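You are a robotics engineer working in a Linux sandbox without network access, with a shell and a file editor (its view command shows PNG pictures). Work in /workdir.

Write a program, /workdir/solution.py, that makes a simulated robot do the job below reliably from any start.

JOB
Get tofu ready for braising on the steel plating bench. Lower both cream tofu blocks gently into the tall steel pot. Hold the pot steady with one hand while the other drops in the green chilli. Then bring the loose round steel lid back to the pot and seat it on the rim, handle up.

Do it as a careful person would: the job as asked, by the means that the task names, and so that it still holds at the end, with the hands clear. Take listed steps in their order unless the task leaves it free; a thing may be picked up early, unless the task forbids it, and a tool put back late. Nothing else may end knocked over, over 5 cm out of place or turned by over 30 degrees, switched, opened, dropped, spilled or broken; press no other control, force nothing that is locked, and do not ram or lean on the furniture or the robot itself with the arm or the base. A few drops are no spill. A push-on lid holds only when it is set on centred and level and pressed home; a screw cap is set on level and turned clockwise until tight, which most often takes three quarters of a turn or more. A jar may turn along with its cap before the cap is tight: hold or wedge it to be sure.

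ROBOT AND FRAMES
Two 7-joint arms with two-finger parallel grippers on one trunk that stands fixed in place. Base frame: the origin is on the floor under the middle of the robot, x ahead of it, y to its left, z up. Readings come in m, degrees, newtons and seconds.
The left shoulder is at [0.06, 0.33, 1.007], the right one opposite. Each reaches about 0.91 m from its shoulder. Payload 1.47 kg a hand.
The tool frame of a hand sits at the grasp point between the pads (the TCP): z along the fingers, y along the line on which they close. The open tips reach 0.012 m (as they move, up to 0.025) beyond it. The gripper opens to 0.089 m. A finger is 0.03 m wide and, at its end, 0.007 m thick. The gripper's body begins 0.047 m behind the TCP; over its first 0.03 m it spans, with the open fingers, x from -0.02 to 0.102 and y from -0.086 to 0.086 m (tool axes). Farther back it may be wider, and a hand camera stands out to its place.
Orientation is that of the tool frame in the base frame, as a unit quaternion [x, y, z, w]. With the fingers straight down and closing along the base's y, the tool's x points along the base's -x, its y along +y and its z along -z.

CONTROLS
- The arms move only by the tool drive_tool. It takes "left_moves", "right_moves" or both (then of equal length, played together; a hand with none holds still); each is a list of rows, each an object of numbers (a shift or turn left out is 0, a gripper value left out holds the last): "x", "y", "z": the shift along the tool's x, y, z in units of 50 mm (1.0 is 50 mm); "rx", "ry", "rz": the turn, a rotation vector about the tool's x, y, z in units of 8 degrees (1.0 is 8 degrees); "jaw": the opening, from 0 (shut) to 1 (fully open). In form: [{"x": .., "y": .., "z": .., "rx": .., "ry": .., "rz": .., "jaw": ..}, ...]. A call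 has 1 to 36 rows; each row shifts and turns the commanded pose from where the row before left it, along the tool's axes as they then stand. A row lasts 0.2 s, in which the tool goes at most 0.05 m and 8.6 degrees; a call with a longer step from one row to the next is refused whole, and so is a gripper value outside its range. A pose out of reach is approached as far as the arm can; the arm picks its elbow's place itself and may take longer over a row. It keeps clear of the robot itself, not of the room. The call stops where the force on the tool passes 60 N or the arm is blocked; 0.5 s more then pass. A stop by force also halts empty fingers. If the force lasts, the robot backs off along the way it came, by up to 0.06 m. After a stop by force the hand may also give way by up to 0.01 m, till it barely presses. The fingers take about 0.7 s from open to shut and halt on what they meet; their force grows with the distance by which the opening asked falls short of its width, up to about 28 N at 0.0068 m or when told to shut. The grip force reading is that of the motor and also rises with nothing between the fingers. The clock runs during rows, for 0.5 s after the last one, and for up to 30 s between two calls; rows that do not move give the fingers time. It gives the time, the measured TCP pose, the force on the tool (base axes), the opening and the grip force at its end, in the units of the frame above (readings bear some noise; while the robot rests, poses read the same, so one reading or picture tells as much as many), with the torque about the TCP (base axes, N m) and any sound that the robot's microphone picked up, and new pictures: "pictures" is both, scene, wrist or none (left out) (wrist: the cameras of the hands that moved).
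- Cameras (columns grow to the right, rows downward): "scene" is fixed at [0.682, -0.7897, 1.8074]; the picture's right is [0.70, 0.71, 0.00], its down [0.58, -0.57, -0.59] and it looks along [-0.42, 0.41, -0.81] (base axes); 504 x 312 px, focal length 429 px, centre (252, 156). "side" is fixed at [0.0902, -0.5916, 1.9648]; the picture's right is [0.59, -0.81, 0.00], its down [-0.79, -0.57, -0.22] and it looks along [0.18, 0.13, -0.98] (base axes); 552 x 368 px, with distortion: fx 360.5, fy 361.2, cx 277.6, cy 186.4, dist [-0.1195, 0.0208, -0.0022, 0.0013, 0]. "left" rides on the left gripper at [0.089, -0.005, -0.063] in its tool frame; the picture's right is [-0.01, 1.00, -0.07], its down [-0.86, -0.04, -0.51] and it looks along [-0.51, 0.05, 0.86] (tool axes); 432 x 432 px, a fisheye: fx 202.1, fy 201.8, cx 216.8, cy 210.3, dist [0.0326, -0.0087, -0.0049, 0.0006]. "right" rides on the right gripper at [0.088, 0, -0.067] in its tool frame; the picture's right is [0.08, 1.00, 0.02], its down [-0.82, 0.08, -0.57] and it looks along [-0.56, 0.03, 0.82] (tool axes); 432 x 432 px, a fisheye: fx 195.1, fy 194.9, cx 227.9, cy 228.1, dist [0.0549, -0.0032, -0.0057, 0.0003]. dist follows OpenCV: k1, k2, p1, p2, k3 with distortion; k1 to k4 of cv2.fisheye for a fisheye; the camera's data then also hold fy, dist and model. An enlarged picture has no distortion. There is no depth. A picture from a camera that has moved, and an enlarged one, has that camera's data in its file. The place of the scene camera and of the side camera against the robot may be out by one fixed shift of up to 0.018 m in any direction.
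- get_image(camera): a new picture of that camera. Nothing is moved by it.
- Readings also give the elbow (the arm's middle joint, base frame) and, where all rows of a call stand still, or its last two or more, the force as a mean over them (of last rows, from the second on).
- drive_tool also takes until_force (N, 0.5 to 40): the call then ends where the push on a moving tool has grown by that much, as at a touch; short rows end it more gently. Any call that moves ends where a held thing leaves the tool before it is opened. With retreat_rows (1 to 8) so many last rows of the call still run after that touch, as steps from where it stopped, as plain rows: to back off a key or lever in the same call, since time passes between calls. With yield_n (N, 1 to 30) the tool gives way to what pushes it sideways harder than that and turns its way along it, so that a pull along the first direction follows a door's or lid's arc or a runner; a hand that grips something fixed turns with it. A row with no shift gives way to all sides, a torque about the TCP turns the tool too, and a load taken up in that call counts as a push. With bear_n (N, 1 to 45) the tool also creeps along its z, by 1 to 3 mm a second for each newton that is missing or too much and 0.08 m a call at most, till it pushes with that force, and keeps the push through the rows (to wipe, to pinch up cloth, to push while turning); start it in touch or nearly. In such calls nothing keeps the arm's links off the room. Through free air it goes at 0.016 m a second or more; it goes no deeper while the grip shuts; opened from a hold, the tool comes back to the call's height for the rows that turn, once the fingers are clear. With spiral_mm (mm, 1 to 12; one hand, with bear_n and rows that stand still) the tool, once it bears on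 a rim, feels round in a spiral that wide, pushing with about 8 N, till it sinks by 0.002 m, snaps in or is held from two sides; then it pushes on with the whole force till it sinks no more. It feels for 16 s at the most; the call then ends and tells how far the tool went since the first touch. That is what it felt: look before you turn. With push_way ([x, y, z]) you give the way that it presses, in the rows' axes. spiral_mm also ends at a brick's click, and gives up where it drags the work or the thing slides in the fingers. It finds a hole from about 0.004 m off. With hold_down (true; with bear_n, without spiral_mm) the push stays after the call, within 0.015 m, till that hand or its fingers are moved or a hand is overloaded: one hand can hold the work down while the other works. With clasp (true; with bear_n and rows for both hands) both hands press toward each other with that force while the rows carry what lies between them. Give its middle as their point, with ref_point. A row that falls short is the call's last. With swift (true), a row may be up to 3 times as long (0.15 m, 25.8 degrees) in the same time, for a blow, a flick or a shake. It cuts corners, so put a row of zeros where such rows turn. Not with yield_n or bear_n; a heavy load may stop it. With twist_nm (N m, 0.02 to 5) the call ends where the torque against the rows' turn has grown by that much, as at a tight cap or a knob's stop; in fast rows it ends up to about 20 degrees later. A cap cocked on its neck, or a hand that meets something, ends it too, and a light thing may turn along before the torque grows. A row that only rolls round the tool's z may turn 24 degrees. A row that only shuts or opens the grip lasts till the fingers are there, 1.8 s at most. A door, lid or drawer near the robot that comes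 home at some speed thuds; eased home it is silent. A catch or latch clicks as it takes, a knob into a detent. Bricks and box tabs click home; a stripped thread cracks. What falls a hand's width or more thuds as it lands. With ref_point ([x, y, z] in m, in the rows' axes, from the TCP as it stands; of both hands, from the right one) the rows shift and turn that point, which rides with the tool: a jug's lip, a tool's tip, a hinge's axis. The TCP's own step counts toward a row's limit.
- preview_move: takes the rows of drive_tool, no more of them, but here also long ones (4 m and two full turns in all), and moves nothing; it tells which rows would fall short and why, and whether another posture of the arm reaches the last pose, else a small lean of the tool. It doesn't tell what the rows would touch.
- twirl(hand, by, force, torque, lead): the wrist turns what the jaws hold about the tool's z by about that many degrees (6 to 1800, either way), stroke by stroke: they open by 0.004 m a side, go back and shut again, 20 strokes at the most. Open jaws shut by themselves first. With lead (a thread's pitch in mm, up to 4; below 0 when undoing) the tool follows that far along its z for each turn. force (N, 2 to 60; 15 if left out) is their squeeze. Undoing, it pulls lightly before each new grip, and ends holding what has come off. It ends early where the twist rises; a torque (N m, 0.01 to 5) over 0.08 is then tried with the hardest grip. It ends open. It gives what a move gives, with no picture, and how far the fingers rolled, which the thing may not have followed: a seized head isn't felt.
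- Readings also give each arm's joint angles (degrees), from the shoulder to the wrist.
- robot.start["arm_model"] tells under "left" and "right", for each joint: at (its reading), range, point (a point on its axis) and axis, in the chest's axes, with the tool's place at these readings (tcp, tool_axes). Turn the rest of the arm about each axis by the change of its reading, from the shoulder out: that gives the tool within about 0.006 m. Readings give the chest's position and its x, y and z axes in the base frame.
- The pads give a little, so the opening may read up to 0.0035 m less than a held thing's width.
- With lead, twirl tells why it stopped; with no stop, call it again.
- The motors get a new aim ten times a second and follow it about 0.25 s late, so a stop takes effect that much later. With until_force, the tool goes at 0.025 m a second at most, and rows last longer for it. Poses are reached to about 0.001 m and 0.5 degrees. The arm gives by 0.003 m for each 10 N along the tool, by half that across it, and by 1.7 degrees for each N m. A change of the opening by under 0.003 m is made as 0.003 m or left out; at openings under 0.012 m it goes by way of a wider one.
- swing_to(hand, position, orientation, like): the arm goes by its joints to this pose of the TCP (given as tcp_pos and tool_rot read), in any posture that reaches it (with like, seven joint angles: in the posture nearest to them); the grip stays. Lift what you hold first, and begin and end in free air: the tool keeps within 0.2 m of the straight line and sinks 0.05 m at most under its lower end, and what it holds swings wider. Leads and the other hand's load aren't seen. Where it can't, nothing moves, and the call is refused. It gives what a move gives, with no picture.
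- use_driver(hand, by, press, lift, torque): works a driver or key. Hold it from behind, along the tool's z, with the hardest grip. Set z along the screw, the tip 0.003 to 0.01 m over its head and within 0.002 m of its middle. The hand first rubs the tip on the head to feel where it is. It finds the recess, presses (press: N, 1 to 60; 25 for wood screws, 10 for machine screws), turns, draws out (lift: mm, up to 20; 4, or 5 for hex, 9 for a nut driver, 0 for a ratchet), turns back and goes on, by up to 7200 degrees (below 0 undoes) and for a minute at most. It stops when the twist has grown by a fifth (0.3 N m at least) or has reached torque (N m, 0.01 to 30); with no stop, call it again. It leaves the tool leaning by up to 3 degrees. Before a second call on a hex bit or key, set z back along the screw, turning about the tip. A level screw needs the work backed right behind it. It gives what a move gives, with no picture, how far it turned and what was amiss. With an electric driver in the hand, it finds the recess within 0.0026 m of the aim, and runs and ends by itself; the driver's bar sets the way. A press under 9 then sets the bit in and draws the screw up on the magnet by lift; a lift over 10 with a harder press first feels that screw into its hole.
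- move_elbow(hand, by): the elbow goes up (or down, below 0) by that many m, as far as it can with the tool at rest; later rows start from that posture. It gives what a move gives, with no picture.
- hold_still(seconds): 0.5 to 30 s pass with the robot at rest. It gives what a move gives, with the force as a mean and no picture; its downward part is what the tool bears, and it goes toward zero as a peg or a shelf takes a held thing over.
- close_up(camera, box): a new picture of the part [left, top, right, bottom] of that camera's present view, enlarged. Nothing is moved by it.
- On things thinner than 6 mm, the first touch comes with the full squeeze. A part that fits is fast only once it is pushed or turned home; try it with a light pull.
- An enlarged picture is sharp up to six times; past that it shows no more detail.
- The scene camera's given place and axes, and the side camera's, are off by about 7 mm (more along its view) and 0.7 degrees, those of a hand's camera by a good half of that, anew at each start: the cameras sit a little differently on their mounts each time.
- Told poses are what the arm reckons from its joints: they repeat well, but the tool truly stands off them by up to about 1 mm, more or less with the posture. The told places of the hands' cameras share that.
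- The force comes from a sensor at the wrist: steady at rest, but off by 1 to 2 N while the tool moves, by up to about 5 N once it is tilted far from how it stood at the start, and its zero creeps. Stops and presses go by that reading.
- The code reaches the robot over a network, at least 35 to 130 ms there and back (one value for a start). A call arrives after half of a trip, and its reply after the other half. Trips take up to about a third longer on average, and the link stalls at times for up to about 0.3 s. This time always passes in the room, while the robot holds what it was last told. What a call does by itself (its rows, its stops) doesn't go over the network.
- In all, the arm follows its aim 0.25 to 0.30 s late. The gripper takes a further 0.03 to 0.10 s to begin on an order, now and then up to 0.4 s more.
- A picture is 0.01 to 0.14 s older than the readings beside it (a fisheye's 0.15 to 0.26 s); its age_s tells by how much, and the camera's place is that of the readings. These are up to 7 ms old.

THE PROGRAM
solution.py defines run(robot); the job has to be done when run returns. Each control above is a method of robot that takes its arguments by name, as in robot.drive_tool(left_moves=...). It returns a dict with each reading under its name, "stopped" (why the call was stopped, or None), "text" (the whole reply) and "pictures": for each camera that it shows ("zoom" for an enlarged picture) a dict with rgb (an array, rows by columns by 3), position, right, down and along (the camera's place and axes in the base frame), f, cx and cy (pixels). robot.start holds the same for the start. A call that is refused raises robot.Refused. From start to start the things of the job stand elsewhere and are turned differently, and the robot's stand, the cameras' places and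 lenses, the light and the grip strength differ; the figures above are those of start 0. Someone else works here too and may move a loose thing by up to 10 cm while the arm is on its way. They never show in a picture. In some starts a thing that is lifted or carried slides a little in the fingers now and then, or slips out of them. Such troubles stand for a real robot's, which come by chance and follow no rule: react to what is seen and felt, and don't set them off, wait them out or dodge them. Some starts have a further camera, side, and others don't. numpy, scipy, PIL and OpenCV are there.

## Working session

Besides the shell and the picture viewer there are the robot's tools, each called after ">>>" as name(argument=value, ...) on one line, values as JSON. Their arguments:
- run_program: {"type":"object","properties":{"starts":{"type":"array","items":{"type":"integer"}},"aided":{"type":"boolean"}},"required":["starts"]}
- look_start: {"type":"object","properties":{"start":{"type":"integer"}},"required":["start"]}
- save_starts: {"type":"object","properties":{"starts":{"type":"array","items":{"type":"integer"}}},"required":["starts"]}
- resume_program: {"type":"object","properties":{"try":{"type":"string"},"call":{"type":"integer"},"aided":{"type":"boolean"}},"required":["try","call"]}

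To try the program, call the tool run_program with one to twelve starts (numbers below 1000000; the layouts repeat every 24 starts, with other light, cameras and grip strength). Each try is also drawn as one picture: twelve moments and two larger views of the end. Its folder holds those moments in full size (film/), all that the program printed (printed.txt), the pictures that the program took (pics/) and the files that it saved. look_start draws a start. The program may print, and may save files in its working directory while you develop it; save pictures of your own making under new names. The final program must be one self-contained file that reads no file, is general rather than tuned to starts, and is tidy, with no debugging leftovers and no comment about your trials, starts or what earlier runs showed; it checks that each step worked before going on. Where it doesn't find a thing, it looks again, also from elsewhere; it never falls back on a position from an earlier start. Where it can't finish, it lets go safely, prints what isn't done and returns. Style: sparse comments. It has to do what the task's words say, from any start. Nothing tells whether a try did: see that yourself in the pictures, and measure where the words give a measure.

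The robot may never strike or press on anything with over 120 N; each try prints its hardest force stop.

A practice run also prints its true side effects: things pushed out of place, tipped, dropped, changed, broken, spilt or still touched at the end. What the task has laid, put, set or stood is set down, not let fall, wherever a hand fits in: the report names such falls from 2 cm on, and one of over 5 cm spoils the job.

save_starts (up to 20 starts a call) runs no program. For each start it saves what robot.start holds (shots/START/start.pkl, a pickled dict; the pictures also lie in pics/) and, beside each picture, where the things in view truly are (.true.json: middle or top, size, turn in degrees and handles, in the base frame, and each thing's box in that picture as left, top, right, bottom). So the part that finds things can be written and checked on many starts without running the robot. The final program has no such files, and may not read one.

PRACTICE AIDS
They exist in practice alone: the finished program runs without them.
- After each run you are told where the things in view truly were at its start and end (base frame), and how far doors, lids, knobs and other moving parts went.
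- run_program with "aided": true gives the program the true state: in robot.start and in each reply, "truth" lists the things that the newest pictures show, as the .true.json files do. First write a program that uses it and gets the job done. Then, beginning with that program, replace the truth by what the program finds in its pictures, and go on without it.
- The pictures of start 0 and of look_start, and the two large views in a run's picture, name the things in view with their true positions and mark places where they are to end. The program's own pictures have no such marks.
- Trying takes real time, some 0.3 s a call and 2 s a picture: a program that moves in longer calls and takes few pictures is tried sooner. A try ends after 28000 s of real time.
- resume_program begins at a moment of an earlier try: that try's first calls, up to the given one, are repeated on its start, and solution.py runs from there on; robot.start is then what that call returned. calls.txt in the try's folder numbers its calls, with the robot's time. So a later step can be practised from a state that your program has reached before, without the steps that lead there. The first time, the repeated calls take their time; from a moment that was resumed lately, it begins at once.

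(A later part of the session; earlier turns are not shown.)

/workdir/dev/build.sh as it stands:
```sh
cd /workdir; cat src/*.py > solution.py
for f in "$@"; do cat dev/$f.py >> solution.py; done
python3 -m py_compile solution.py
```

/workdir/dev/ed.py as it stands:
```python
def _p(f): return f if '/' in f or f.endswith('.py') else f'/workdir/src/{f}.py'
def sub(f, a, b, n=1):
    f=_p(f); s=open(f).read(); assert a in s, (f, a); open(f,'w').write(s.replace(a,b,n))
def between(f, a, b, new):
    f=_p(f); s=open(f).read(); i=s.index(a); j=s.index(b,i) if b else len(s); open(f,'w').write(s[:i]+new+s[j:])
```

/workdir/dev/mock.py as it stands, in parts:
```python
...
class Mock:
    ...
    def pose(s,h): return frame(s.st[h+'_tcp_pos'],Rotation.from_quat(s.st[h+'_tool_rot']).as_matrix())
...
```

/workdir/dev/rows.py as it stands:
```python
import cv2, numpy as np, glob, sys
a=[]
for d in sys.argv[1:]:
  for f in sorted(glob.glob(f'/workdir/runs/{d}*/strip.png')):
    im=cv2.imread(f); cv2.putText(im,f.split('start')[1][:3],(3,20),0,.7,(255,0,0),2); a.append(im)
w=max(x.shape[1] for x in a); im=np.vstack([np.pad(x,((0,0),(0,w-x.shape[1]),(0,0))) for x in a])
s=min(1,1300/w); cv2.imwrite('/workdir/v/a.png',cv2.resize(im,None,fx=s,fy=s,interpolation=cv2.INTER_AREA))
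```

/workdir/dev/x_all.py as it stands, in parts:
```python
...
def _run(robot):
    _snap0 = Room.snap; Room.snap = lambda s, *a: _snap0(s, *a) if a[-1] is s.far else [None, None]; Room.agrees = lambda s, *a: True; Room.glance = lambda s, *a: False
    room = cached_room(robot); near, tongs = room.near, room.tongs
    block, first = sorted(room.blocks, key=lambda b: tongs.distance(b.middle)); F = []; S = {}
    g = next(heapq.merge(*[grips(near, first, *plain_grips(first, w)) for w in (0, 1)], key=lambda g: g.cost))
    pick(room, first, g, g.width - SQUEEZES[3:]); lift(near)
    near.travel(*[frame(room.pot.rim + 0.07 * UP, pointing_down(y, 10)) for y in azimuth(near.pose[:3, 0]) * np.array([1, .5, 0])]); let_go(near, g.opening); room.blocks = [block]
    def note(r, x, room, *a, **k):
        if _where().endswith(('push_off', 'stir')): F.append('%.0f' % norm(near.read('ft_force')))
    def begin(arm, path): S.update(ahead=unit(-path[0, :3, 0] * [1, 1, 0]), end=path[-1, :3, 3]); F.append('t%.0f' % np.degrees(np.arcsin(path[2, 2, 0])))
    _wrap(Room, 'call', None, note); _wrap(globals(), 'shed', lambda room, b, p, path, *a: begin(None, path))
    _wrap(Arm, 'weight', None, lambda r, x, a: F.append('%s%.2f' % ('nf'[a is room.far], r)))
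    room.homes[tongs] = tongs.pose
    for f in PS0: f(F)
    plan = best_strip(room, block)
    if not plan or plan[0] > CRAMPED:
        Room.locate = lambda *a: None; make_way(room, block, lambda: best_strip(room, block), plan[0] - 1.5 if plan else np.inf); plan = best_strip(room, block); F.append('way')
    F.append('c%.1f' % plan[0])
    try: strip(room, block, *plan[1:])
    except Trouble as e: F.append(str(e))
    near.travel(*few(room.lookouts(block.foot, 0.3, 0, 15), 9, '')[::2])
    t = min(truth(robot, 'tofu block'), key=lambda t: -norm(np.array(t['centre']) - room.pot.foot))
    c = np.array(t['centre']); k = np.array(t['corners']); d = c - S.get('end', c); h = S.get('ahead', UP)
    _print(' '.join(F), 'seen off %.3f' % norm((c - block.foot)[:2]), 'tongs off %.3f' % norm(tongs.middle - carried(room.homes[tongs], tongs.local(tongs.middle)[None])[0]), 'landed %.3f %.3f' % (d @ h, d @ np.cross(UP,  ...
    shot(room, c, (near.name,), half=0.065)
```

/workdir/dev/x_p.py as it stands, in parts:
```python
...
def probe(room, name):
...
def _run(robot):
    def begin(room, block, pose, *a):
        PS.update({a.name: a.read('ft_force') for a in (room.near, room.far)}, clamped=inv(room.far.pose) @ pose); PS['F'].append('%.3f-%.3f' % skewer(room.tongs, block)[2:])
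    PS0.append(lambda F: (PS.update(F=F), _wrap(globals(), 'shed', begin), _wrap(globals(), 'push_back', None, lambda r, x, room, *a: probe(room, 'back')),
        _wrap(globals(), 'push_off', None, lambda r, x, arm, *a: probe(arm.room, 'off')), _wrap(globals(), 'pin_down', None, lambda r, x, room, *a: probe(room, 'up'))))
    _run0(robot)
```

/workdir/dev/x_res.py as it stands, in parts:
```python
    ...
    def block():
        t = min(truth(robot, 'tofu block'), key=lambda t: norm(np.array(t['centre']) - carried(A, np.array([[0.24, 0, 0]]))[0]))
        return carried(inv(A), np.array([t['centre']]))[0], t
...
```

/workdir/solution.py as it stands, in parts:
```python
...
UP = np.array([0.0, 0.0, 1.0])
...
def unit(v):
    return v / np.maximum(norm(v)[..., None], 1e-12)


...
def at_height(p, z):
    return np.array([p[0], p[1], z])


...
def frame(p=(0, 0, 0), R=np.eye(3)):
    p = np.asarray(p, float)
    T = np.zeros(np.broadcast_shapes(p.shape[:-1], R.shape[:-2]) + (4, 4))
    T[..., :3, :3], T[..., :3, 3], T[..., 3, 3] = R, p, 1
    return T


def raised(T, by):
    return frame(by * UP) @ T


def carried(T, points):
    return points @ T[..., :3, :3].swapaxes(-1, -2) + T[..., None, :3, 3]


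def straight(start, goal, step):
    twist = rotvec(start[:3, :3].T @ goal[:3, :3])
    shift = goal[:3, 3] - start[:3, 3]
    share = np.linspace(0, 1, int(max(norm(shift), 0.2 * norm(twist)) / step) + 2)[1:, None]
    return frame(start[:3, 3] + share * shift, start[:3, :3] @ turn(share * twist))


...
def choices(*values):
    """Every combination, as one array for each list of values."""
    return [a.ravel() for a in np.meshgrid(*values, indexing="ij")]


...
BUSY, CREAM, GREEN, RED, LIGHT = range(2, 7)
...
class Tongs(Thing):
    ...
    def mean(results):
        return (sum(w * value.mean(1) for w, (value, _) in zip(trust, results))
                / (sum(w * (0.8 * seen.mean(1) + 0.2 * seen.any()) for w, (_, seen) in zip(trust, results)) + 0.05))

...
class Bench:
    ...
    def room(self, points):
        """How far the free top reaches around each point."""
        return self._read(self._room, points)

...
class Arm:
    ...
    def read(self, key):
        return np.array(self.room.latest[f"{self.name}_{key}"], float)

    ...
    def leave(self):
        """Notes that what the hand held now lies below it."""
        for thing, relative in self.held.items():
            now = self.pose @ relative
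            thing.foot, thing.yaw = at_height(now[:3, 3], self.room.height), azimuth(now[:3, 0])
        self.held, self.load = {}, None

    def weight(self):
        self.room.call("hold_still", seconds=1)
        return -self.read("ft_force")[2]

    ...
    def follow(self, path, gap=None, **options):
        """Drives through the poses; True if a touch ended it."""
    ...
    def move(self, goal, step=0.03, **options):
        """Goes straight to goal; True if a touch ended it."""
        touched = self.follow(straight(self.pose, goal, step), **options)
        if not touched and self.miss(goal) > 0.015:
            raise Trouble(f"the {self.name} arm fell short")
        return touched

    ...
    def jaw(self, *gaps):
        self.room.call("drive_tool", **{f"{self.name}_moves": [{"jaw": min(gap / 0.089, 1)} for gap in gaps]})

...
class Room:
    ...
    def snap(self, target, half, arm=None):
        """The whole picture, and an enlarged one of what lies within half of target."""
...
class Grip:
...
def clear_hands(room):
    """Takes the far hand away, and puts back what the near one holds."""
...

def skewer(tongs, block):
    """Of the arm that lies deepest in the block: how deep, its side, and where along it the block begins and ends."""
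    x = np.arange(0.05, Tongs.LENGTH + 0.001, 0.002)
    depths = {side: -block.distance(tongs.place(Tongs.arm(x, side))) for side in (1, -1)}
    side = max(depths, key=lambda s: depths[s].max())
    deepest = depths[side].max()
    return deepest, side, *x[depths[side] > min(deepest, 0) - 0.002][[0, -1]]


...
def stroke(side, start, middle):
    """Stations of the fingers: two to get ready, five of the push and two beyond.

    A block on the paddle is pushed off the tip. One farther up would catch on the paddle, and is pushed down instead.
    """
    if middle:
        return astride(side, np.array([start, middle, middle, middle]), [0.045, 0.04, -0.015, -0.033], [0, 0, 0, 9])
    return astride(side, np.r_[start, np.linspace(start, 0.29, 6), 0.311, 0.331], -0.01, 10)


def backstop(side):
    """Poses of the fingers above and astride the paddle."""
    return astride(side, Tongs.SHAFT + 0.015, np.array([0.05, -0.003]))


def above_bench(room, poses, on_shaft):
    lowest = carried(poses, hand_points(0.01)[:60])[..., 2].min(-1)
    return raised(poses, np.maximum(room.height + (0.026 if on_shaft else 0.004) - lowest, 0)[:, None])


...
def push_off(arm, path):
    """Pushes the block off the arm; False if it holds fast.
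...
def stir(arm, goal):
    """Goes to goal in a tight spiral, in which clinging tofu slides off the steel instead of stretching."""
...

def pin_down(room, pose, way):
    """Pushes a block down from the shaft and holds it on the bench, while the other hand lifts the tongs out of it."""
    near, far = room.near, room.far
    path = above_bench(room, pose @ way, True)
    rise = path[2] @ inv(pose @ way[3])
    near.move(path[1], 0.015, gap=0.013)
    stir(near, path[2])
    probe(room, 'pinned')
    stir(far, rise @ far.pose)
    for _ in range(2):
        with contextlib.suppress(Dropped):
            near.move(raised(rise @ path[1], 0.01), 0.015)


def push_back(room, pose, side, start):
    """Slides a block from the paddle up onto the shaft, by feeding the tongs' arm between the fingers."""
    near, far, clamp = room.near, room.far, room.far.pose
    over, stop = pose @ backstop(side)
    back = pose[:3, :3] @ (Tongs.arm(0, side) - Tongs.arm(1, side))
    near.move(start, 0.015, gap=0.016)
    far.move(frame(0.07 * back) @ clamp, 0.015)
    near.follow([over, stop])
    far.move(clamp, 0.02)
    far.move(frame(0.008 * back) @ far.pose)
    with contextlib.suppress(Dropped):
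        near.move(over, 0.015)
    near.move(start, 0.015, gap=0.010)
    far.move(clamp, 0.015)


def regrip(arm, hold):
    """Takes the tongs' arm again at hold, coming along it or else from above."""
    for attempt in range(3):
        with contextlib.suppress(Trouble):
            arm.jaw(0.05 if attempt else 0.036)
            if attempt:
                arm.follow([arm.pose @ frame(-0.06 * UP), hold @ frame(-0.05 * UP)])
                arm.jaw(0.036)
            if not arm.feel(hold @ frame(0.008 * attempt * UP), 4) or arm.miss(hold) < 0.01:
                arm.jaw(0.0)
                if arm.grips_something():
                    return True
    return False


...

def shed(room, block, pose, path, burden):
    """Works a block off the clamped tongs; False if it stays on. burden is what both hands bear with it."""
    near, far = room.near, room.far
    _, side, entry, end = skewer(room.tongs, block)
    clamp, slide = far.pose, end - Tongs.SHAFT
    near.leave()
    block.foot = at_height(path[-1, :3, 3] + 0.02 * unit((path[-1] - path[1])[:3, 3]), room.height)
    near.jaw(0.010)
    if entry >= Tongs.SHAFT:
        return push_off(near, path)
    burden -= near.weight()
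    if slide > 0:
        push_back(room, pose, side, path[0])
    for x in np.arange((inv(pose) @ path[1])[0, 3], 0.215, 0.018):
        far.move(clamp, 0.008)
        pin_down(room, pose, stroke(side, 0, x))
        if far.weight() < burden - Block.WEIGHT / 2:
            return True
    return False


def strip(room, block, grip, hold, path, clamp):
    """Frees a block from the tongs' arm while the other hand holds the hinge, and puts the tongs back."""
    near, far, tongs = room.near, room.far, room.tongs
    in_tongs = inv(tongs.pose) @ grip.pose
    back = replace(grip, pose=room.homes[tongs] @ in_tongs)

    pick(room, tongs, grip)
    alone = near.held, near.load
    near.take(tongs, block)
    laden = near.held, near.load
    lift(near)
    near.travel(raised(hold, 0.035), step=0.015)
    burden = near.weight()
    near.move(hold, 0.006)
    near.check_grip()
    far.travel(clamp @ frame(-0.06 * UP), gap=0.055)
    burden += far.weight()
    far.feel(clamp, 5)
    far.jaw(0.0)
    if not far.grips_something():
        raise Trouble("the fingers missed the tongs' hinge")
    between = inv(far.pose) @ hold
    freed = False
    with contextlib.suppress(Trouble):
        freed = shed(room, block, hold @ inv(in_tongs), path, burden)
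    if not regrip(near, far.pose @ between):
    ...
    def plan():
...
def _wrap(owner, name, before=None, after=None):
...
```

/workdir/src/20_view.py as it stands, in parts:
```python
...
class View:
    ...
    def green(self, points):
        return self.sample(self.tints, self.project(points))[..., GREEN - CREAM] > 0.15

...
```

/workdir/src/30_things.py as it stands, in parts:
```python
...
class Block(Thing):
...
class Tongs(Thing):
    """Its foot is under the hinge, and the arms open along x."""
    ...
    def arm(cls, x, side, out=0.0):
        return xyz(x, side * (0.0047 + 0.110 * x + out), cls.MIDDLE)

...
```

```bash
cd /workdir; cat > dev/e_.py <<'E'
from ed import *
between('72_tongs','    stir(far, rise @ far.pose)\n','def push_back(','''    stir(far, rise @ far.pose)


def weigh_tongs(room, above, clamp):
    """What the far hand bears once the near one is out of the way and the tongs are well off the bench."""
    for _ in range(2):
        with contextlib.suppress(Dropped):
            room.near.move(raised(above, 0.055), 0.015)
    room.far.move(raised(clamp, 0.05), 0.008)
    return room.far.weight()


''')
between('72_tongs','def shed(','def strip(','''def shed(room, block, pose, path):
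    """Works a block off the clamped tongs; False if it stays on."""
    near, far = room.near, room.far
    _, side, entry, end = skewer(room.tongs, block)
    near.leave()
    near.jaw(0.010)
    if entry >= Tongs.SHAFT:
        block.foot = at_height(path[-1, :3, 3] + 0.02 * unit((path[-1] - path[1])[:3, 3]), room.height)
        return push_off(near, path)
    block.foot, clamp = at_height(carried(pose, Tongs.arm(np.array([0.18]), side))[0], room.height), far.pose
    if end > Tongs.SHAFT:
        push_back(room, pose, side, path[0])
    weights = [weigh_tongs(room, path[0], clamp)]
    for x in np.tile(np.arange((inv(pose) @ path[1])[0, 3], 0.215, 0.018), 2):
        way = stroke(side, 0, x)
        far.move(clamp, 0.008)
        pin_down(room, pose, way)
        weights.append(weigh_tongs(room, pose @ way[1], clamp))
        if weights[-1] < np.median(weights[-4:-1]) - Block.WEIGHT / 2:
            return True
    return False


''')
sub('72_tongs','    burden = near.weight()\n','')
sub('72_tongs','    burden += far.weight()\n','')
sub('72_tongs','path, burden)','path)')
sub('x_all.py',"'%s%.2f' % ('nf'[a is room.far], r)","'w%.1f m%.3f' % (r, a.read('ft_torque') @ np.cross(UP, S['ahead']))")
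sub('x_p.py',"'pin_down', None","'weigh_tongs', None")
sub('x_p.py',"_wrap(globals(), 'push_back', None, lambda r, x, room, *a: probe(room, 'back')),","")
sub('72_tongs',"    probe(room, 'pinned')\n","")
sub('x_all.py',"""    try: strip(room, block, *plan[1:])
    except Trouble as e: F.append(str(e))
""","""    for _ in range(2):
        try: strip(room, block, *plan[1:]); break
        except Trouble as e:
            F.append(str(e))
            if S: break
            clear_hands(room)
""")
E
cd dev; python3 e_.py; cd ..; bash dev/build.sh hooks world x_var x_all x_p; python3 -c "import ast;ast.parse(open('solution.py').read())"; grep -n "def arm" -A8 src/30_things.py; cat dev/world.py | head -30 | cut -c1-200
```

```text
190:    def arm(cls, x, side, out=0.0):
191-        return xyz(x, side * (0.0047 + 0.110 * x + out), cls.MIDDLE)
192-
193-    def outline(self):
194-        return np.vstack([line(self.arm(0.03, s, d), self.arm(0.26, s, d), 0.008)
195-                          for s in (1, -1) for d in (0.004, -0.004)])
196-
197-    def patches(self):
198-        def along(spans, out=0.0):

import pickle, os
START = int(os.getcwd().split('start')[-1])
def cached_room(robot):
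    w = pickle.load(open(f'/workdir/cache/world{START % 24}.pkl', 'rb')); room = Room(robot)
    room.pot, room.lid, room.chilli, room.tongs = Pot(**w['pot']), Lid(**w['lid']), Chilli(**w['chilli']), Tongs(**w['tongs'])
    room.blocks = [Block(**b) for b in w['blocks'][:2]]; room.bench = Bench.__new__(Bench); vars(room.bench).update(w['bench'])
    room.height = room.bench.height = next((t['centre'][2] - 0.09 for t in robot.start['truth'] if t['name'] == 'soup pot'), room.bench.height)
    for t in room.things()[1:]: t.foot = at_height(t.foot, room.height)
    room.near, room.far = sorted((room.near, room.far), key=lambda a: norm(a.chain.shoulder - room.pot.foot))
    room.far.park(); any(room.near.swing(p) for p in room.lookouts(room.blocks[0].foot, 0.46, 0, 15))
    return room
```

>>> run_program(starts=[265,238,264,267,252,281], aided=true)

```text
start 265: the program ran to its end; ended at 332 s after 164 calls; force stops 0; side effects: none; picture: runs/135_start265/film.png
truly, at the start (base frame, m): tofu block middle [0.534, -0.345, 0.827]; soup pot middle [0.403, -0.518, 0.902], turned 144.0 degrees; tofu block middle [0.629, -0.252, 0.827]; chilli middle [0.536, -0.165, 0.822], turned -124.0 degrees; pot lid middle [0.159, -0.637, 0.832], turned 115.0 degrees
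truly, at the end (base frame, m): tofu block middle [0.414, -0.508, 0.843]; soup pot middle [0.403, -0.518, 0.902], turned 144.0 degrees; tofu block middle [0.634, -0.254, 0.791]; chilli middle [0.536, -0.165, 0.822], turned -124.0 degrees; pot lid middle [0.159, -0.637, 0.832], turned 115.0 degrees; tongs middle [0.699, -0.294, 0.828], turned -172.0 degrees; induction plate heat dial middle [0.652, -0.466, 0.849], turned to 210.0 degrees (shut 210.0, open 0.0); side plate middle [0.762, -0.002, 0.847], turned -151.0 degrees; side plate middle [0.762, -0.002, 0.836], turned -9.0 degrees; side plate middle [0.527, -0.257, 0.658], turned -160.0 degrees; side plate middle [0.763, -0.001, 0.825], turned -156.0 degrees; sizzle board middle [0.945, -0.114, 0.92], turned 155.0 degrees; sizzle board middle [0.944, -0.114, 0.896], turned 154.0 degrees; sizzle board middle [0.944, -0.115, 0.872], turned 154.0 degrees; induction plate middle [0.832, -0.536, 0.844], turned -136.0 degrees; sizzle board middle [0.944, -0.115, 0.848], turned 154.0 degrees
truly, parts that move: induction plate heat dial turns from 210 (shut) to 0 (open) degrees: 210 at the start, 210 to 210 on the way, 210 at the end
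c4.6 0.164-0.232 t20 w2.2 m0.199 | up 164,-30,11 0 9 20 17 16 18 18 w2.1 m0.221 | up 168,-27,-4 0 6 22 3 5 4 2 w2.0 m0.202 | up 162,-47,-8 1 0 1 1 2 3 6 w2.1 m0.220 | up 161,-51,-9 0 1 0 0 5 6 w1.9 m0.235 | up 162,-49,-10 0 1 2 2 4 10 10 w2.3 m0.192 | up 165,-58,-8 1 0 0 1 2 7 7 w2.2 m0.206 | up 164,-61,-7 1 0 0 1 1 4 6 w2.3 m0.237 | up 166,-61,-9 0 12 13 17 21 23 w2.4 m0.220 | up 177,-59,-10 seen off 0.007 tongs off 0.001 landed 0.038 0.167 sides [86. 38. 76. 41.] top 0.032

start 238: the program ran to its end; ended at 211 s after 101 calls; force stops 0; side effects: none; picture: runs/135_start238/film.png
truly, at the start (base frame, m): tofu block middle [0.57, -0.284, 0.839]; soup pot middle [0.43, -0.391, 0.915], turned 58.0 degrees; tofu block middle [0.656, -0.186, 0.84]; chilli middle [0.694, -0.07, 0.835], turned 177.0 degrees; pot lid middle [0.234, -0.567, 0.845], turned 61.0 degrees
truly, at the end (base frame, m): tofu block middle [0.423, -0.387, 0.855]; soup pot middle [0.43, -0.391, 0.915], turned 58.0 degrees; tofu block middle [0.609, -0.143, 0.84]; chilli middle [0.694, -0.07, 0.835], turned 177.0 degrees; pot lid middle [0.234, -0.567, 0.845], turned 61.0 degrees; tongs middle [0.738, -0.217, 0.84], turned -156.0 degrees; induction plate heat dial middle [0.697, -0.395, 0.861], turned to 210.0 degrees (shut 210.0, open 0.0); side plate middle [0.751, 0.086, 0.86], turned 114.0 degrees; side plate middle [0.751, 0.085, 0.849], turned -104.0 degrees; side plate middle [0.752, 0.085, 0.838], turned 109.0 degrees
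truly, parts that move: induction plate heat dial turns from 210 (shut) to 0 (open) degrees: 210 at the start, 210 to 210 on the way, 210 at the end
c6.3 0.168-0.226 t20 w2.6 m0.213 | up 177,-40,8 1 7 7 7 5 1 3 w2.6 m0.220 | up 193,-43,0 1 4 8 6 6 3 5 w2.4 m0.249 | up 196,-36,-12 1 6 8 6 3 2 2 w1.4 m0.116 | up 206,-42,-63 seen off 0.001 tongs off 0.001 landed 0.026 -0.017 sides [69. 48. 71. 47.] top 0.039

start 264: the program ran to its end; ended at 143 s after 72 calls; force stops 0; side effects: none; picture: runs/135_start264/film.png
truly, at the start (base frame, m): tofu block middle [0.524, -0.366, 0.834]; soup pot middle [0.385, -0.459, 0.909], turned 83.0 degrees; tofu block middle [0.623, -0.277, 0.834]; chilli middle [0.562, -0.183, 0.829], turned -128.0 degrees; pot lid middle [0.065, -0.669, 0.839], turned -112.0 degrees
truly, at the end (base frame, m): tofu block middle [0.395, -0.45, 0.849]; soup pot middle [0.385, -0.459, 0.909], turned 83.0 degrees; tofu block middle [0.493, -0.318, 0.834]; chilli middle [0.562, -0.183, 0.829], turned -128.0 degrees; pot lid middle [0.065, -0.669, 0.839], turned -112.0 degrees; induction plate heat dial middle [0.636, -0.492, 0.855], turned to 210.0 degrees (shut 210.0, open 0.0); tongs middle [0.715, -0.329, 0.834], turned -168.0 degrees; rice bowl middle [0.351, -0.371, 0.63], turned -14.0 degrees
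truly, parts that move: induction plate heat dial turns from 210 (shut) to 0 (open) degrees: 210 at the start, 210 to 210 on the way, 210 at the end
c3.6 0.194-0.230 t20 w1.6 m0.410 | up 192,-51,7 0 7 8 6 6 6 6 w0.7 m0.250 | up 213,-59,-59 seen off 0.032 tongs off 0.001 landed 0.013 -0.031 sides [67. 48. 69. 50.] top 0.035

start 267: the program ran to its end; ended at 320 s after 156 calls; force stops 0; side effects: none; picture: runs/135_start267/film.png
truly, at the start (base frame, m): tofu block middle [0.557, -0.275, 0.833]; soup pot middle [0.424, -0.371, 0.908], turned 125.0 degrees; tofu block middle [0.644, -0.175, 0.833]; chilli middle [0.56, -0.065, 0.828], turned 129.0 degrees; pot lid middle [0.262, -0.527, 0.838], turned 159.0 degrees
truly, at the end (base frame, m): tofu block middle [0.434, -0.359, 0.849]; soup pot middle [0.424, -0.371, 0.908], turned 125.0 degrees; tofu block middle [0.52, -0.223, 0.835]; chilli middle [0.56, -0.065, 0.828], turned 129.0 degrees; pot lid middle [0.262, -0.527, 0.838], turned 159.0 degrees; induction plate heat dial middle [0.685, -0.386, 0.855], turned to 210.0 degrees (shut 210.0, open 0.0); tongs middle [0.74, -0.21, 0.833], turned -168.0 degrees
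truly, parts that move: induction plate heat dial turns from 210 (shut) to 0 (open) degrees: 210 at the start, 210 to 210 on the way, 210 at the end
c4.4 0.194-0.260 t20 w2.9 m0.228 | up 171,-32,8 1 8 13 15 14 15 15 w3.3 m0.229 | up 178,-34,3 0 4 11 14 15 15 15 w3.0 m0.239 | up 188,-35,3 1 5 12 14 13 14 14 w3.2 m0.207 | up 190,-33,-4 1 1 7 8 10 10 w3.2 m0.213 | up 192,-33,-3 1 1 4 3 3 2 3 w3.0 m0.267 | up 198,-38,-1 1 1 4 4 4 2 2 w3.1 m0.248 | up 199,-41,-5 1 1 6 7 7 4 4 w2.0 m0.099 | up 216,-36,-57 seen off 0.004 tongs off 0.001 landed 0.038 -0.010 sides [65. 48. 67. 46.] top 0.046

start 252: the program ran to its end; ended at 172 s after 86 calls; force stops 0; side effects: none; picture: runs/135_start252/film.png
truly, at the start (base frame, m): tofu block middle [0.508, -0.411, 0.844]; soup pot middle [0.401, -0.507, 0.919], turned -47.0 degrees; tofu block middle [0.612, -0.323, 0.845]; chilli middle [0.673, -0.225, 0.839], turned -160.0 degrees; pot lid middle [0.1, -0.675, 0.849], turned -179.0 degrees
truly, at the end (base frame, m): tofu block middle [0.437, -0.478, 0.86]; soup pot middle [0.401, -0.507, 0.919], turned -47.0 degrees; tofu block middle [0.476, -0.367, 0.845]; chilli middle [0.673, -0.225, 0.839], turned -160.0 degrees; pot lid middle [0.1, -0.675, 0.849], turned -179.0 degrees; induction plate heat dial middle [0.618, -0.539, 0.866], turned to 210.0 degrees (shut 210.0, open 0.0); tongs middle [0.68, -0.378, 0.844], turned -170.0 degrees
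truly, parts that move: induction plate heat dial turns from 210 (shut) to 0 (open) degrees: 210 at the start, 210 to 210 on the way, 210 at the end
c4.5 0.166-0.212 t20 w1.5 m0.317 | up 178,-45,11 0 8 15 14 14 13 12 w1.5 m0.339 | up 191,-41,-12 0 0 4 6 7 2 2 w0.5 m0.208 | up 206,-45,-61 seen off 0.009 tongs off 0.001 landed 0.015 -0.020 sides [71. 48. 67. 50.] top 0.041

start 281: the program ran to its end; ended at 177 s after 87 calls; force stops 0; side effects: none; picture: runs/135_start281/film.png
truly, at the start (base frame, m): tofu block middle [0.521, -0.342, 0.841]; soup pot middle [0.424, -0.532, 0.916], turned 113.0 degrees; tofu block middle [0.615, -0.251, 0.841]; chilli middle [0.301, -0.364, 0.836], turned 3.0 degrees; pot lid middle [0.115, -0.644, 0.846], turned 74.0 degrees
truly, at the end (base frame, m): tofu block middle [0.397, -0.522, 0.847]; soup pot middle [0.424, -0.532, 0.916], turned 113.0 degrees; tofu block middle [0.478, -0.336, 0.841]; chilli middle [0.301, -0.364, 0.836], turned 3.0 degrees; pot lid middle [0.115, -0.644, 0.846], turned 74.0 degrees; induction plate heat dial middle [0.638, -0.464, 0.862], turned to 210.0 degrees (shut 210.0, open 0.0); tongs middle [0.711, -0.27, 0.841], turned -148.0 degrees; bench cloth middle [0.563, -0.691, 0.827], its own corners [[0.665, -0.652, 0.826], [0.664, -0.653, 0.828], [0.517, -0.786, 0.828], [0.519, -0.788, 0.826]], 53% lying open
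truly, parts that move: induction plate heat dial turns from 210 (shut) to 0 (open) degrees: 210 at the start, 210 to 210 on the way, 210 at the end
c2.6 0.178-0.232 t20 w3.0 m0.199 | up 180,-43,4 1 5 7 5 4 2 4 w2.8 m0.204 | up 195,-40,-16 1 4 9 3 3 3 3 w1.9 m0.064 | up 201,-53,-64 seen off 0.028 tongs off 0.001 landed 0.018 -0.027 sides [71. 49. 69. 46.] top 0.038
```

```bash
cd /workdir; python3 dev/rows.py 135
```

```text
(no output)
```

View /workdir/v/a.png

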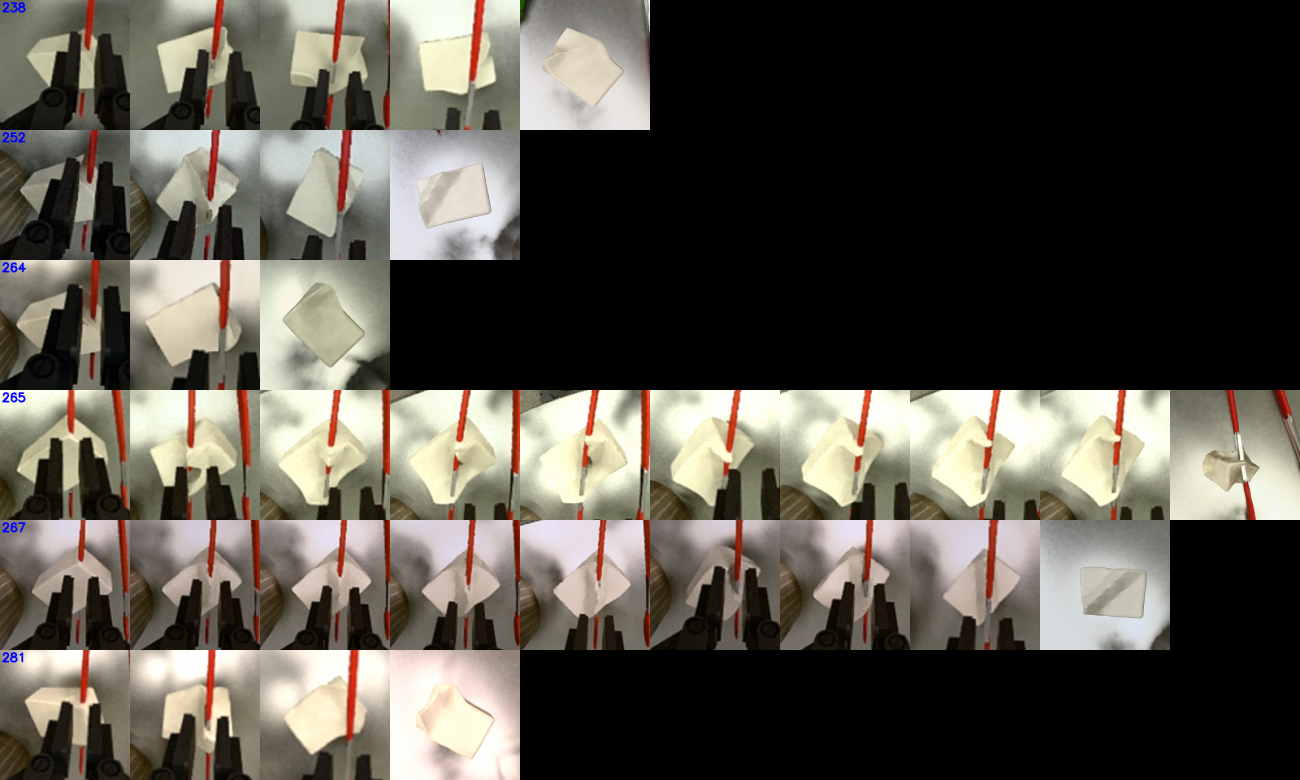

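```bash
cd /workdir; cp src/72_tongs.py bak/72_v135.py; sed -n 1,75p src/20_view.py | grep -v '^$' | cut -c1-170; sed -n 196,215p src/30_things.py; grep -n "green\|\.red" src/*.py | cut -c1-160
```

```text
# ---------------------------------------------------------------- pictures
def structure(image, blur):
    gx = cv2.Sobel(image, cv2.CV_32F, 1, 0, scale=1 / 8)
    gy = cv2.Sobel(image, cv2.CV_32F, 0, 1, scale=1 / 8)
    return cv2.GaussianBlur(np.dstack([(gx * gx).mean(2), (gx * gy).mean(2), (gy * gy).mean(2)]), (0, 0), blur)
class View:
    """One picture with its camera. For a hand camera, tool is the TCP's pose."""
    def __init__(self, picture, tool=None, gap=0.089, load=None):
        self.rgb = np.ascontiguousarray(picture["rgb"])
        self.model = picture.get("model", "pinhole")
        self.dist = np.array(picture.get("dist", np.zeros(5)), float)
        self.f = np.array([picture["f"], picture.get("fy", picture["f"])], float)
        self.c = np.array([picture["cx"], picture["cy"]], float) - 0.5
        axes = np.column_stack([picture[k] for k in ("right", "down", "along")])
        self.told = np.array(picture["position"], float), turn(rotvec(axes))
        self.position, self.axes = self.told
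        self.tool = tool
        self.clear = self._clear_part(gap, load)
        self.tone = np.sqrt(cv2.GaussianBlur(self.rgb.astype(np.float32), (0, 0), 0.6) / 255 + 0.01)
        self.tensor = structure(self.tone, 0.7)
        self.grain = 2 * np.percentile((self.tensor[..., 0] + self.tensor[..., 2])[self.clear > 0], 35) + 1e-5
        self.tints = self._tints()
    def _tints(self):
        """How cream, green, red and light each pixel is, with the camera's colour cast taken out."""
        grey = self.tone.mean(2)
        neutral = (self.clear > 0) & (grey >= np.median(grey[self.clear > 0]))
        white = np.median(self.tone[neutral] / grey[neutral, None], axis=0)
        r, g, b = np.moveaxis(np.log((self.tone / white)**2 + 0.06), 2, 0)
        cream = np.interp((r + g) / 2 - b, [-0.05, 0.13, 0.22, 0.32], [-0.6, 1.6, 1.6, 0])
        cream *= np.clip((grey - 0.6) / 0.12, 0, 1) * (np.abs(r - g) < 0.15)
        green = np.clip((g - np.maximum(r, b) - 0.06) / 0.2, 0, 1)
        red = np.clip((r - np.maximum(g, b) - 0.12 - np.abs(g - b)) / 0.35, 0, 1)
        return np.dstack([cream, green, red, grey / np.median(grey[neutral])]).astype(np.float32)
    def correct(self, mount):
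        """Applies the error of the camera's mount: a shift and a turn in tool axes."""
        if self.tool is not None:
            R = self.tool[:3, :3]
            self.position = self.told[0] + R @ mount[:3]
            self.axes = turn(R @ mount[3:]) @ self.told[1]
        return self
    def project(self, points):
        q = (points - self.position) @ self.axes
        r = np.maximum(np.hypot(q[..., 0], q[..., 1]), 1e-9)
        angle = np.arctan2(r, q[..., 2])
        if self.model == "fisheye":
            t = np.minimum(angle, 1.45)
            k = self.dist
            xy = q[..., :2] * (t * (1 + t**2 * (k[0] + t**2 * (k[1] + t**2 * (k[2] + t**2 * k[3])))) / r)[..., None]
        else:
            xy = q[..., :2] * (np.tan(np.minimum(angle, 1.2)) / r)[..., None]
            k1, k2, p1, p2 = self.dist[:4]
            x, y = xy[..., 0], xy[..., 1]
            rr = x * x + y * y
            k = 1 + rr * (k1 + rr * k2)
            xy = np.stack([x * k + 2 * p1 * x * y + p2 * (rr + 2 * x * x),
                           y * k + 2 * p2 * x * y + p1 * (rr + 2 * y * y)], axis=-1)
        return xy * self.f + self.c
    def bearings(self, pixels):
        """Unit rays through pixels, in the camera's axes."""
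        xy = ((np.asarray(pixels, float) - self.c) / self.f).reshape(-1, 1, 2)
        if self.model == "fisheye":
            xy = cv2.fisheye.undistortPoints(xy, np.eye(3), self.dist[:4])
        else:
            xy = cv2.undistortPoints(xy, np.eye(3), self.dist)
        return unit(np.c_[xy[:, 0], np.ones(len(xy))])

    def patches(self):
        def along(spans, out=0.0):
            return np.vstack([line(self.arm(a, s, out), self.arm(b, s, out)) for s in (1, -1) for a, b in spans])
        return [(RED, 1.0, along([(0.028, 0.17), (0.22, 0.264)])), (RED, -0.8, along([(0.03, 0.26)], 0.018)),
                (RED, -0.3, along([(0.175, 0.214), (0.272, 0.29)]))]

    def shape(self, q):
        across = np.abs(q[..., 1]) - 0.0047 - 0.110 * np.clip(q[..., 0], 0, self.LENGTH)
        return box_distance(np.stack([q[..., 0], across, q[..., 2]], -1),
                            [-0.025, -0.003, 0], [self.LENGTH + 0.004, 0.003, 2 * self.MIDDLE])

src/20_view.py:30:        """How cream, green, red and light each pixel is, with the camera's colour cast taken out."""
src/20_view.py:37:        green = np.clip((g - np.maximum(r, b) - 0.06) / 0.2, 0, 1)
src/20_view.py:39:        return np.dstack([cream, green, red, grey / np.median(grey[neutral])]).astype(np.float32)
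src/20_view.py:81:    def green(self, points):
src/60_room.py:228:        """Whether green shows between the fingers, where a grip too slack to be felt may still hold the chilli."""
src/60_room.py:231:        return wide.green(carried(self.near.pose, xyz(x, 0, z))).mean() > 0.3
src/76_chilli.py:119:    def green(view):
src/76_chilli.py:120:        return view.green(level_grid(pot.place(0.02 * UP), 0.07, 0.001)).sum() > 60
src/76_chilli.py:124:            if landed_in_pot(room, chilli, green):
```

```bash
cd /workdir; sed -n 76,90p src/20_view.py; grep -n "RED" src/*.py | head -3; cat > dev/e_.py <<'E'
from ed import *
import re
s=open('/workdir/src/20_view.py').read()
s=s.replace('def green(self, points):','def shows(self, tint, points):')
a=s.index('def shows(');b=s.index('\n\n',a)
s=s[:a]+s[a:b].replace('GREEN','tint')+s[b:]
open('/workdir/src/20_view.py','w').write(s)
sub('60_room','wide.green(','wide.shows(GREEN, ')
sub('76_chilli','view.green(','view.shows(GREEN, ')
between('72_tongs','def pin_down(','def weigh_tongs(','''def jab(arm, goal):
    """Goes to goal briskly, then makes up for what the arm gave. Thick tofu parts under this, and stretches otherwise."""
    for path in straight(arm.pose, goal, 0.013), [goal]:
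        with contextlib.suppress(Trouble):
            arm.follow(path)


def pin_down(room, pose, way, motion):
    """Pushes a block down from the shaft and holds it on the bench, while the other hand lifts the tongs out of it."""
    near, far = room.near, room.far
    path = above_bench(room, pose @ way, True)
    lifted = path[2] @ inv(pose @ way[3]) @ far.pose
    near.move(path[1], 0.015, gap=0.0135 if motion is stir else 0.010)
    motion(near, path[2])
    motion(far, lifted)


''')
between('72_tongs','def push_back(','def regrip(','''def bare_length(room, pose, side):
    """How far from the hinge an arm's red handle shows."""
    x, out = choices(np.arange(0.11, 0.171, 0.002), np.arange(-0.005, 0.0051, 0.001))
    points = carried(pose, Tongs.arm(x, side, out) + Tongs.MIDDLE * UP)
    return x[room.snap(points.mean(0), 0.05)[0].shows(RED, points)].max(initial=0)


def push_back(room, pose, side, start, entry):
    """Slides a block from the paddle up the shaft until it begins at entry, by feeding the arm between the fingers."""
    near, far, clamp = room.near, room.far, room.far.pose
    over, stop = pose @ backstop(side)
    back = pose[:3, :3] @ (Tongs.arm(0, side) - Tongs.arm(1, side))
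    near.move(start, 0.015, gap=0.016)
    far.move(frame(0.07 * back) @ clamp, 0.015)
    near.follow([over, stop])
    far.move(clamp, 0.02)
    short = np.clip(bare_length(room, pose, side) - entry, 0, 0.02)
    with contextlib.suppress(Dropped):
        near.move(frame(short * back) @ stop)
    far.move(frame(0.008 * back) @ clamp)
    with contextlib.suppress(Dropped):
        near.follow([stop, stop, over])
    near.move(over)
    near.move(start, 0.015)


''')
between('72_tongs','    if end > Tongs.SHAFT:\n        push_back','        weights.append(','''    first = (inv(pose) @ path[1])[0, 3]
    pushes = list(itertools.product([stir, jab], np.arange(first, 0.215, 0.018)))
    if end - entry > DEEP:
        pushes.insert(0, (jab, max(min(end, Tongs.SHAFT) - (end - entry) / 2 - 0.006, first)))
    if end > Tongs.SHAFT:
        push_back(room, pose, side, path[0], Tongs.SHAFT - (end - entry))
    weights = [weigh_tongs(room, path[0], clamp)]
    for motion, x in pushes:
        way = stroke(side, 0, x)
        far.move(clamp, 0.008)
        pin_down(room, pose, way, motion)
''')
sub('72_tongs','def skewer(','DEEP = 0.062\n\n\ndef skewer(')
sub('72_tongs','[0.045, 0.04, -0.015, -0.033]','[0.045, 0.045, -0.015, -0.033]')
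sub('x_all.py',"('push_off', 'stir')","('push_off', 'jab')")
sub('x_all.py',"    _wrap(Arm, 'weight'","    _wrap(globals(), 'bare_length', None, lambda r, *a: F.append('bare%.3f' % r))\n    _wrap(Arm, 'weight'")
sub('x_all.py',"'w%.1f m%.3f' % (r, a.read('ft_torque') @ np.cross(UP, S['ahead']))","'w%.1f' % r")
sub('x_all.py',"if a[-1] is s.far else","if a[-1] is s.far or a[-1] == 0.05 else")
E
cd dev; python3 e_.py; cd ..; sed -n 81,84p src/20_view.py; bash dev/build.sh hooks world x_var x_all x_p; python3 -m pyflakes solution.py 2>&1 | head -5; grep -n "green" dev/mock.py
```

```text
    @staticmethod
    def sample(image, pixels):
        grid = pixels.reshape(-1, *pixels.shape[-2:]).astype(np.float32)
        return cv2.remap(image, grid, None, cv2.INTER_LINEAR).reshape(pixels.shape[:-1] + image.shape[2:])

    def green(self, points):
        return self.sample(self.tints, self.project(points))[..., GREEN - CREAM] > 0.15

    def sees(self, points, pot=None, pixels=None):
        seen = self.sample(self.clear, self.project(points) if pixels is None else pixels) > 0.99
        return seen if pot is None else seen & ~pot.hides(self.position, points)

    def edges(self, points, tangents, power=1.0, pot=None):
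        """How well an edge in the picture runs along each tangent, and whether it is in view."""
        pixels = self.project(points)
src/30_things.py:4:BUSY, CREAM, GREEN, RED, LIGHT = range(2, 7)
src/30_things.py:200:        return [(RED, 1.0, along([(0.028, 0.17), (0.22, 0.264)])), (RED, -0.8, along([(0.03, 0.26)], 0.018)),
src/30_things.py:201:                (RED, -0.3, along([(0.175, 0.214), (0.272, 0.29)]))]
    def shows(self, tint, points):
        return self.sample(self.tints, self.project(points))[..., tint - CREAM] > 0.15

    def sees(self, points, pot=None, pixels=None):
python3.13: No module named pyflakes
```

>>> run_program(starts=[265,267,291,289,241,243], aided=true)

```text
start 265: the program ran to its end; ended at 133 s after 71 calls; force stops 0; side effects: none; picture: runs/136_start265/film.png
truly, at the start (base frame, m): tofu block middle [0.534, -0.345, 0.827]; soup pot middle [0.403, -0.518, 0.902], turned 144.0 degrees; tofu block middle [0.629, -0.252, 0.827]; chilli middle [0.536, -0.165, 0.822], turned -124.0 degrees; pot lid middle [0.159, -0.637, 0.832], turned 115.0 degrees
truly, at the end (base frame, m): tofu block middle [0.43, -0.494, 0.843]; soup pot middle [0.403, -0.518, 0.902], turned 144.0 degrees; tofu block middle [0.451, -0.298, 0.827]; chilli middle [0.536, -0.165, 0.822], turned -124.0 degrees; pot lid middle [0.159, -0.637, 0.832], turned 115.0 degrees; induction plate heat dial middle [0.652, -0.466, 0.849], turned to 210.0 degrees (shut 210.0, open 0.0); tongs middle [0.704, -0.293, 0.827], turned -172.0 degrees; rice bowl middle [0.364, -0.346, 0.624], turned 55.0 degrees; rice bowl middle [0.364, -0.346, 0.61], turned -63.0 degrees; rice bowl middle [0.364, -0.346, 0.582], turned -33.0 degrees
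truly, parts that move: induction plate heat dial turns from 210 (shut) to 0 (open) degrees: 210 at the start, 210 to 210 on the way, 210 at the end
c4.6 0.164-0.232 t20 bare0.128 w2.4 | up 163,-30,12 38 15 16 16 w1.4 | up 164,-33,-78 seen off 0.048 tongs off 0.001 landed -0.018 -0.013 sides [68. 50. 76. 47.] top 0.031

start 267: the program ran to its end; ended at 167 s after 87 calls; force stops 0; side effects: tofu on the floor; picture: runs/136_start267/film.png
truly, at the start (base frame, m): tofu block middle [0.557, -0.275, 0.833]; soup pot middle [0.424, -0.371, 0.908], turned 125.0 degrees; tofu block middle [0.644, -0.175, 0.833]; chilli middle [0.56, -0.065, 0.828], turned 129.0 degrees; pot lid middle [0.262, -0.527, 0.838], turned 159.0 degrees
truly, at the end (base frame, m): tofu block middle [0.435, -0.354, 0.849]; soup pot middle [0.424, -0.371, 0.908], turned 125.0 degrees; tofu block middle [0.276, 1.155, 0.013]; chilli middle [0.56, -0.065, 0.828], turned 129.0 degrees; pot lid middle [0.262, -0.527, 0.838], turned 159.0 degrees; induction plate heat dial middle [0.685, -0.386, 0.855], turned to 210.0 degrees (shut 210.0, open 0.0); tongs middle [0.746, -0.209, 0.833], turned -168.0 degrees; side plate middle [0.736, 0.074, 0.853], turned 115.0 degrees; side plate middle [0.736, 0.073, 0.842], turned -103.0 degrees; side plate middle [0.738, 0.073, 0.832], turned 110.0 degrees
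truly, parts that move: induction plate heat dial turns from 210 (shut) to 0 (open) degrees: 210 at the start, 210 to 210 on the way, 210 at the end
c4.4 0.194-0.260 t20 bare0.000 w3.2 | up 166,-28,5 5 5 7 2 w3.1 | up 193,-34,-15 w1.9 | up -623,705,-1234 seen off 1.386 tongs off 0.001 landed -1.227 0.589 sides [50. 68. 47. 68.] top -0.789

start 291: the program ran to its end; ended at 132 s after 74 calls; force stops 0; side effects: none; picture: runs/136_start291/film.png
truly, at the start (base frame, m): tofu block middle [0.557, -0.275, 0.833]; soup pot middle [0.424, -0.371, 0.908], turned 125.0 degrees; tofu block middle [0.644, -0.175, 0.833]; chilli middle [0.56, -0.065, 0.828], turned 129.0 degrees; pot lid middle [0.262, -0.527, 0.838], turned 159.0 degrees
truly, at the end (base frame, m): tofu block middle [0.436, -0.355, 0.849]; soup pot middle [0.424, -0.371, 0.908], turned 125.0 degrees; tofu block middle [0.495, -0.185, 0.834]; chilli middle [0.56, -0.065, 0.828], turned 129.0 degrees; pot lid middle [0.262, -0.527, 0.838], turned 159.0 degrees; induction plate heat dial middle [0.685, -0.386, 0.855], turned to 210.0 degrees (shut 210.0, open 0.0); tongs middle [0.746, -0.211, 0.833], turned -167.0 degrees; side plate middle [0.736, 0.074, 0.853], turned 115.0 degrees
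truly, parts that move: induction plate heat dial turns from 210 (shut) to 0 (open) degrees: 210 at the start, 210 to 210 on the way, 210 at the end
c4.4 0.194-0.260 t20 bare0.130 w2.0 | up 165,-31,11 30 16 17 17 w0.9 | up 174,-29,-74 seen off 0.004 tongs off 0.001 landed -0.008 -0.008 sides [68. 49. 69. 50.] top 0.035

start 289: the program ran to its end; ended at 135 s after 72 calls; force stops 0; side effects: none; picture: runs/136_start289/film.png
truly, at the start (base frame, m): tofu block middle [0.534, -0.345, 0.827]; soup pot middle [0.403, -0.518, 0.902], turned 144.0 degrees; tofu block middle [0.629, -0.252, 0.827]; chilli middle [0.536, -0.165, 0.822], turned -124.0 degrees; pot lid middle [0.159, -0.637, 0.832], turned 115.0 degrees; takeaway tray middle [0.322, -0.74, 0.836], turned -136.0 degrees; takeaway tray middle [0.322, -0.74, 0.83], turned -136.0 degrees; induction plate heat dial middle [0.652, -0.466, 0.849], turned to 210.0 degrees (shut 210.0, open 0.0)
truly, at the end (base frame, m): tofu block middle [0.417, -0.505, 0.843]; soup pot middle [0.403, -0.518, 0.902], turned 144.0 degrees; tofu block middle [0.454, -0.302, 0.827]; chilli middle [0.536, -0.165, 0.822], turned -124.0 degrees; pot lid middle [0.159, -0.637, 0.832], turned 115.0 degrees; induction plate heat dial middle [0.652, -0.466, 0.849], turned to 210.0 degrees (shut 210.0, open 0.0); tongs middle [0.706, -0.294, 0.827], turned -172.0 degrees; rice bowl middle [0.364, -0.346, 0.624], turned 55.0 degrees
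truly, parts that move: induction plate heat dial turns from 210 (shut) to 0 (open) degrees: 210 at the start, 210 to 210 on the way, 210 at the end
c4.6 0.164-0.232 t20 bare0.138 w-0.9 | up 163,-32,11 42 20 18 20 w-1.7 | up 168,-33,-76 seen off 0.003 tongs off 0.001 landed -0.013 -0.012 sides [66. 50. 73. 49.] top 0.031

start 241: the program ran to its end; ended at 133 s after 71 calls; force stops 0; side effects: none; picture: runs/136_start241/film.png
truly, at the start (base frame, m): tofu block middle [0.534, -0.345, 0.827]; soup pot middle [0.403, -0.518, 0.902], turned 144.0 degrees; tofu block middle [0.629, -0.252, 0.827]; chilli middle [0.536, -0.165, 0.822], turned -124.0 degrees; pot lid middle [0.159, -0.637, 0.832], turned 115.0 degrees
truly, at the end (base frame, m): tofu block middle [0.415, -0.507, 0.843]; soup pot middle [0.403, -0.518, 0.902], turned 144.0 degrees; tofu block middle [0.451, -0.3, 0.827]; chilli middle [0.536, -0.165, 0.822], turned -124.0 degrees; pot lid middle [0.159, -0.637, 0.832], turned 115.0 degrees; induction plate heat dial middle [0.652, -0.466, 0.849], turned to 210.0 degrees (shut 210.0, open 0.0); tongs middle [0.703, -0.293, 0.827], turned -172.0 degrees; rice bowl middle [0.364, -0.346, 0.624], turned 55.0 degrees
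truly, parts that move: induction plate heat dial turns from 210 (shut) to 0 (open) degrees: 210 at the start, 210 to 210 on the way, 210 at the end
c4.6 0.164-0.232 t20 bare0.124 w3.3 | up 163,-30,11 38 19 17 18 w2.4 | up 165,-33,-78 seen off 0.003 tongs off 0.001 landed -0.016 -0.014 sides [68. 51. 76. 47.] top 0.031

start 243: the program ran to its end; ended at 190 s after 99 calls; force stops 0; side effects: none; picture: runs/136_start243/film.png
truly, at the start (base frame, m): tofu block middle [0.557, -0.275, 0.833]; soup pot middle [0.424, -0.371, 0.908], turned 125.0 degrees; tofu block middle [0.644, -0.175, 0.833]; chilli middle [0.56, -0.065, 0.828], turned 129.0 degrees; pot lid middle [0.262, -0.527, 0.838], turned 159.0 degrees
truly, at the end (base frame, m): tofu block middle [0.439, -0.354, 0.849]; soup pot middle [0.424, -0.371, 0.908], turned 125.0 degrees; tofu block middle [0.494, -0.191, 0.835]; chilli middle [0.56, -0.065, 0.828], turned 129.0 degrees; pot lid middle [0.262, -0.527, 0.838], turned 159.0 degrees; induction plate heat dial middle [0.685, -0.386, 0.855], turned to 210.0 degrees (shut 210.0, open 0.0); tongs middle [0.743, -0.209, 0.833], turned -167.0 degrees; side plate middle [0.736, 0.074, 0.853], turned 115.0 degrees; side plate middle [0.736, 0.073, 0.842], turned -103.0 degrees; side plate middle [0.738, 0.073, 0.832], turned 110.0 degrees
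truly, parts that move: induction plate heat dial turns from 210 (shut) to 0 (open) degrees: 210 at the start, 210 to 210 on the way, 210 at the end
c4.4 0.194-0.260 t20 bare0.144 w3.0 | up 183,-32,4 3 5 3 5 w3.0 | up 199,-39,-16 w2.9 | up 191,-30,-22 w2.0 | up 176,-35,-72 seen off 0.034 tongs off 0.000 landed -0.003 -0.012 sides [70. 55. 66. 53.] top 0.039
```

```bash
cd /workdir; python3 dev/rows.py 136
```

```text
(no output)
```

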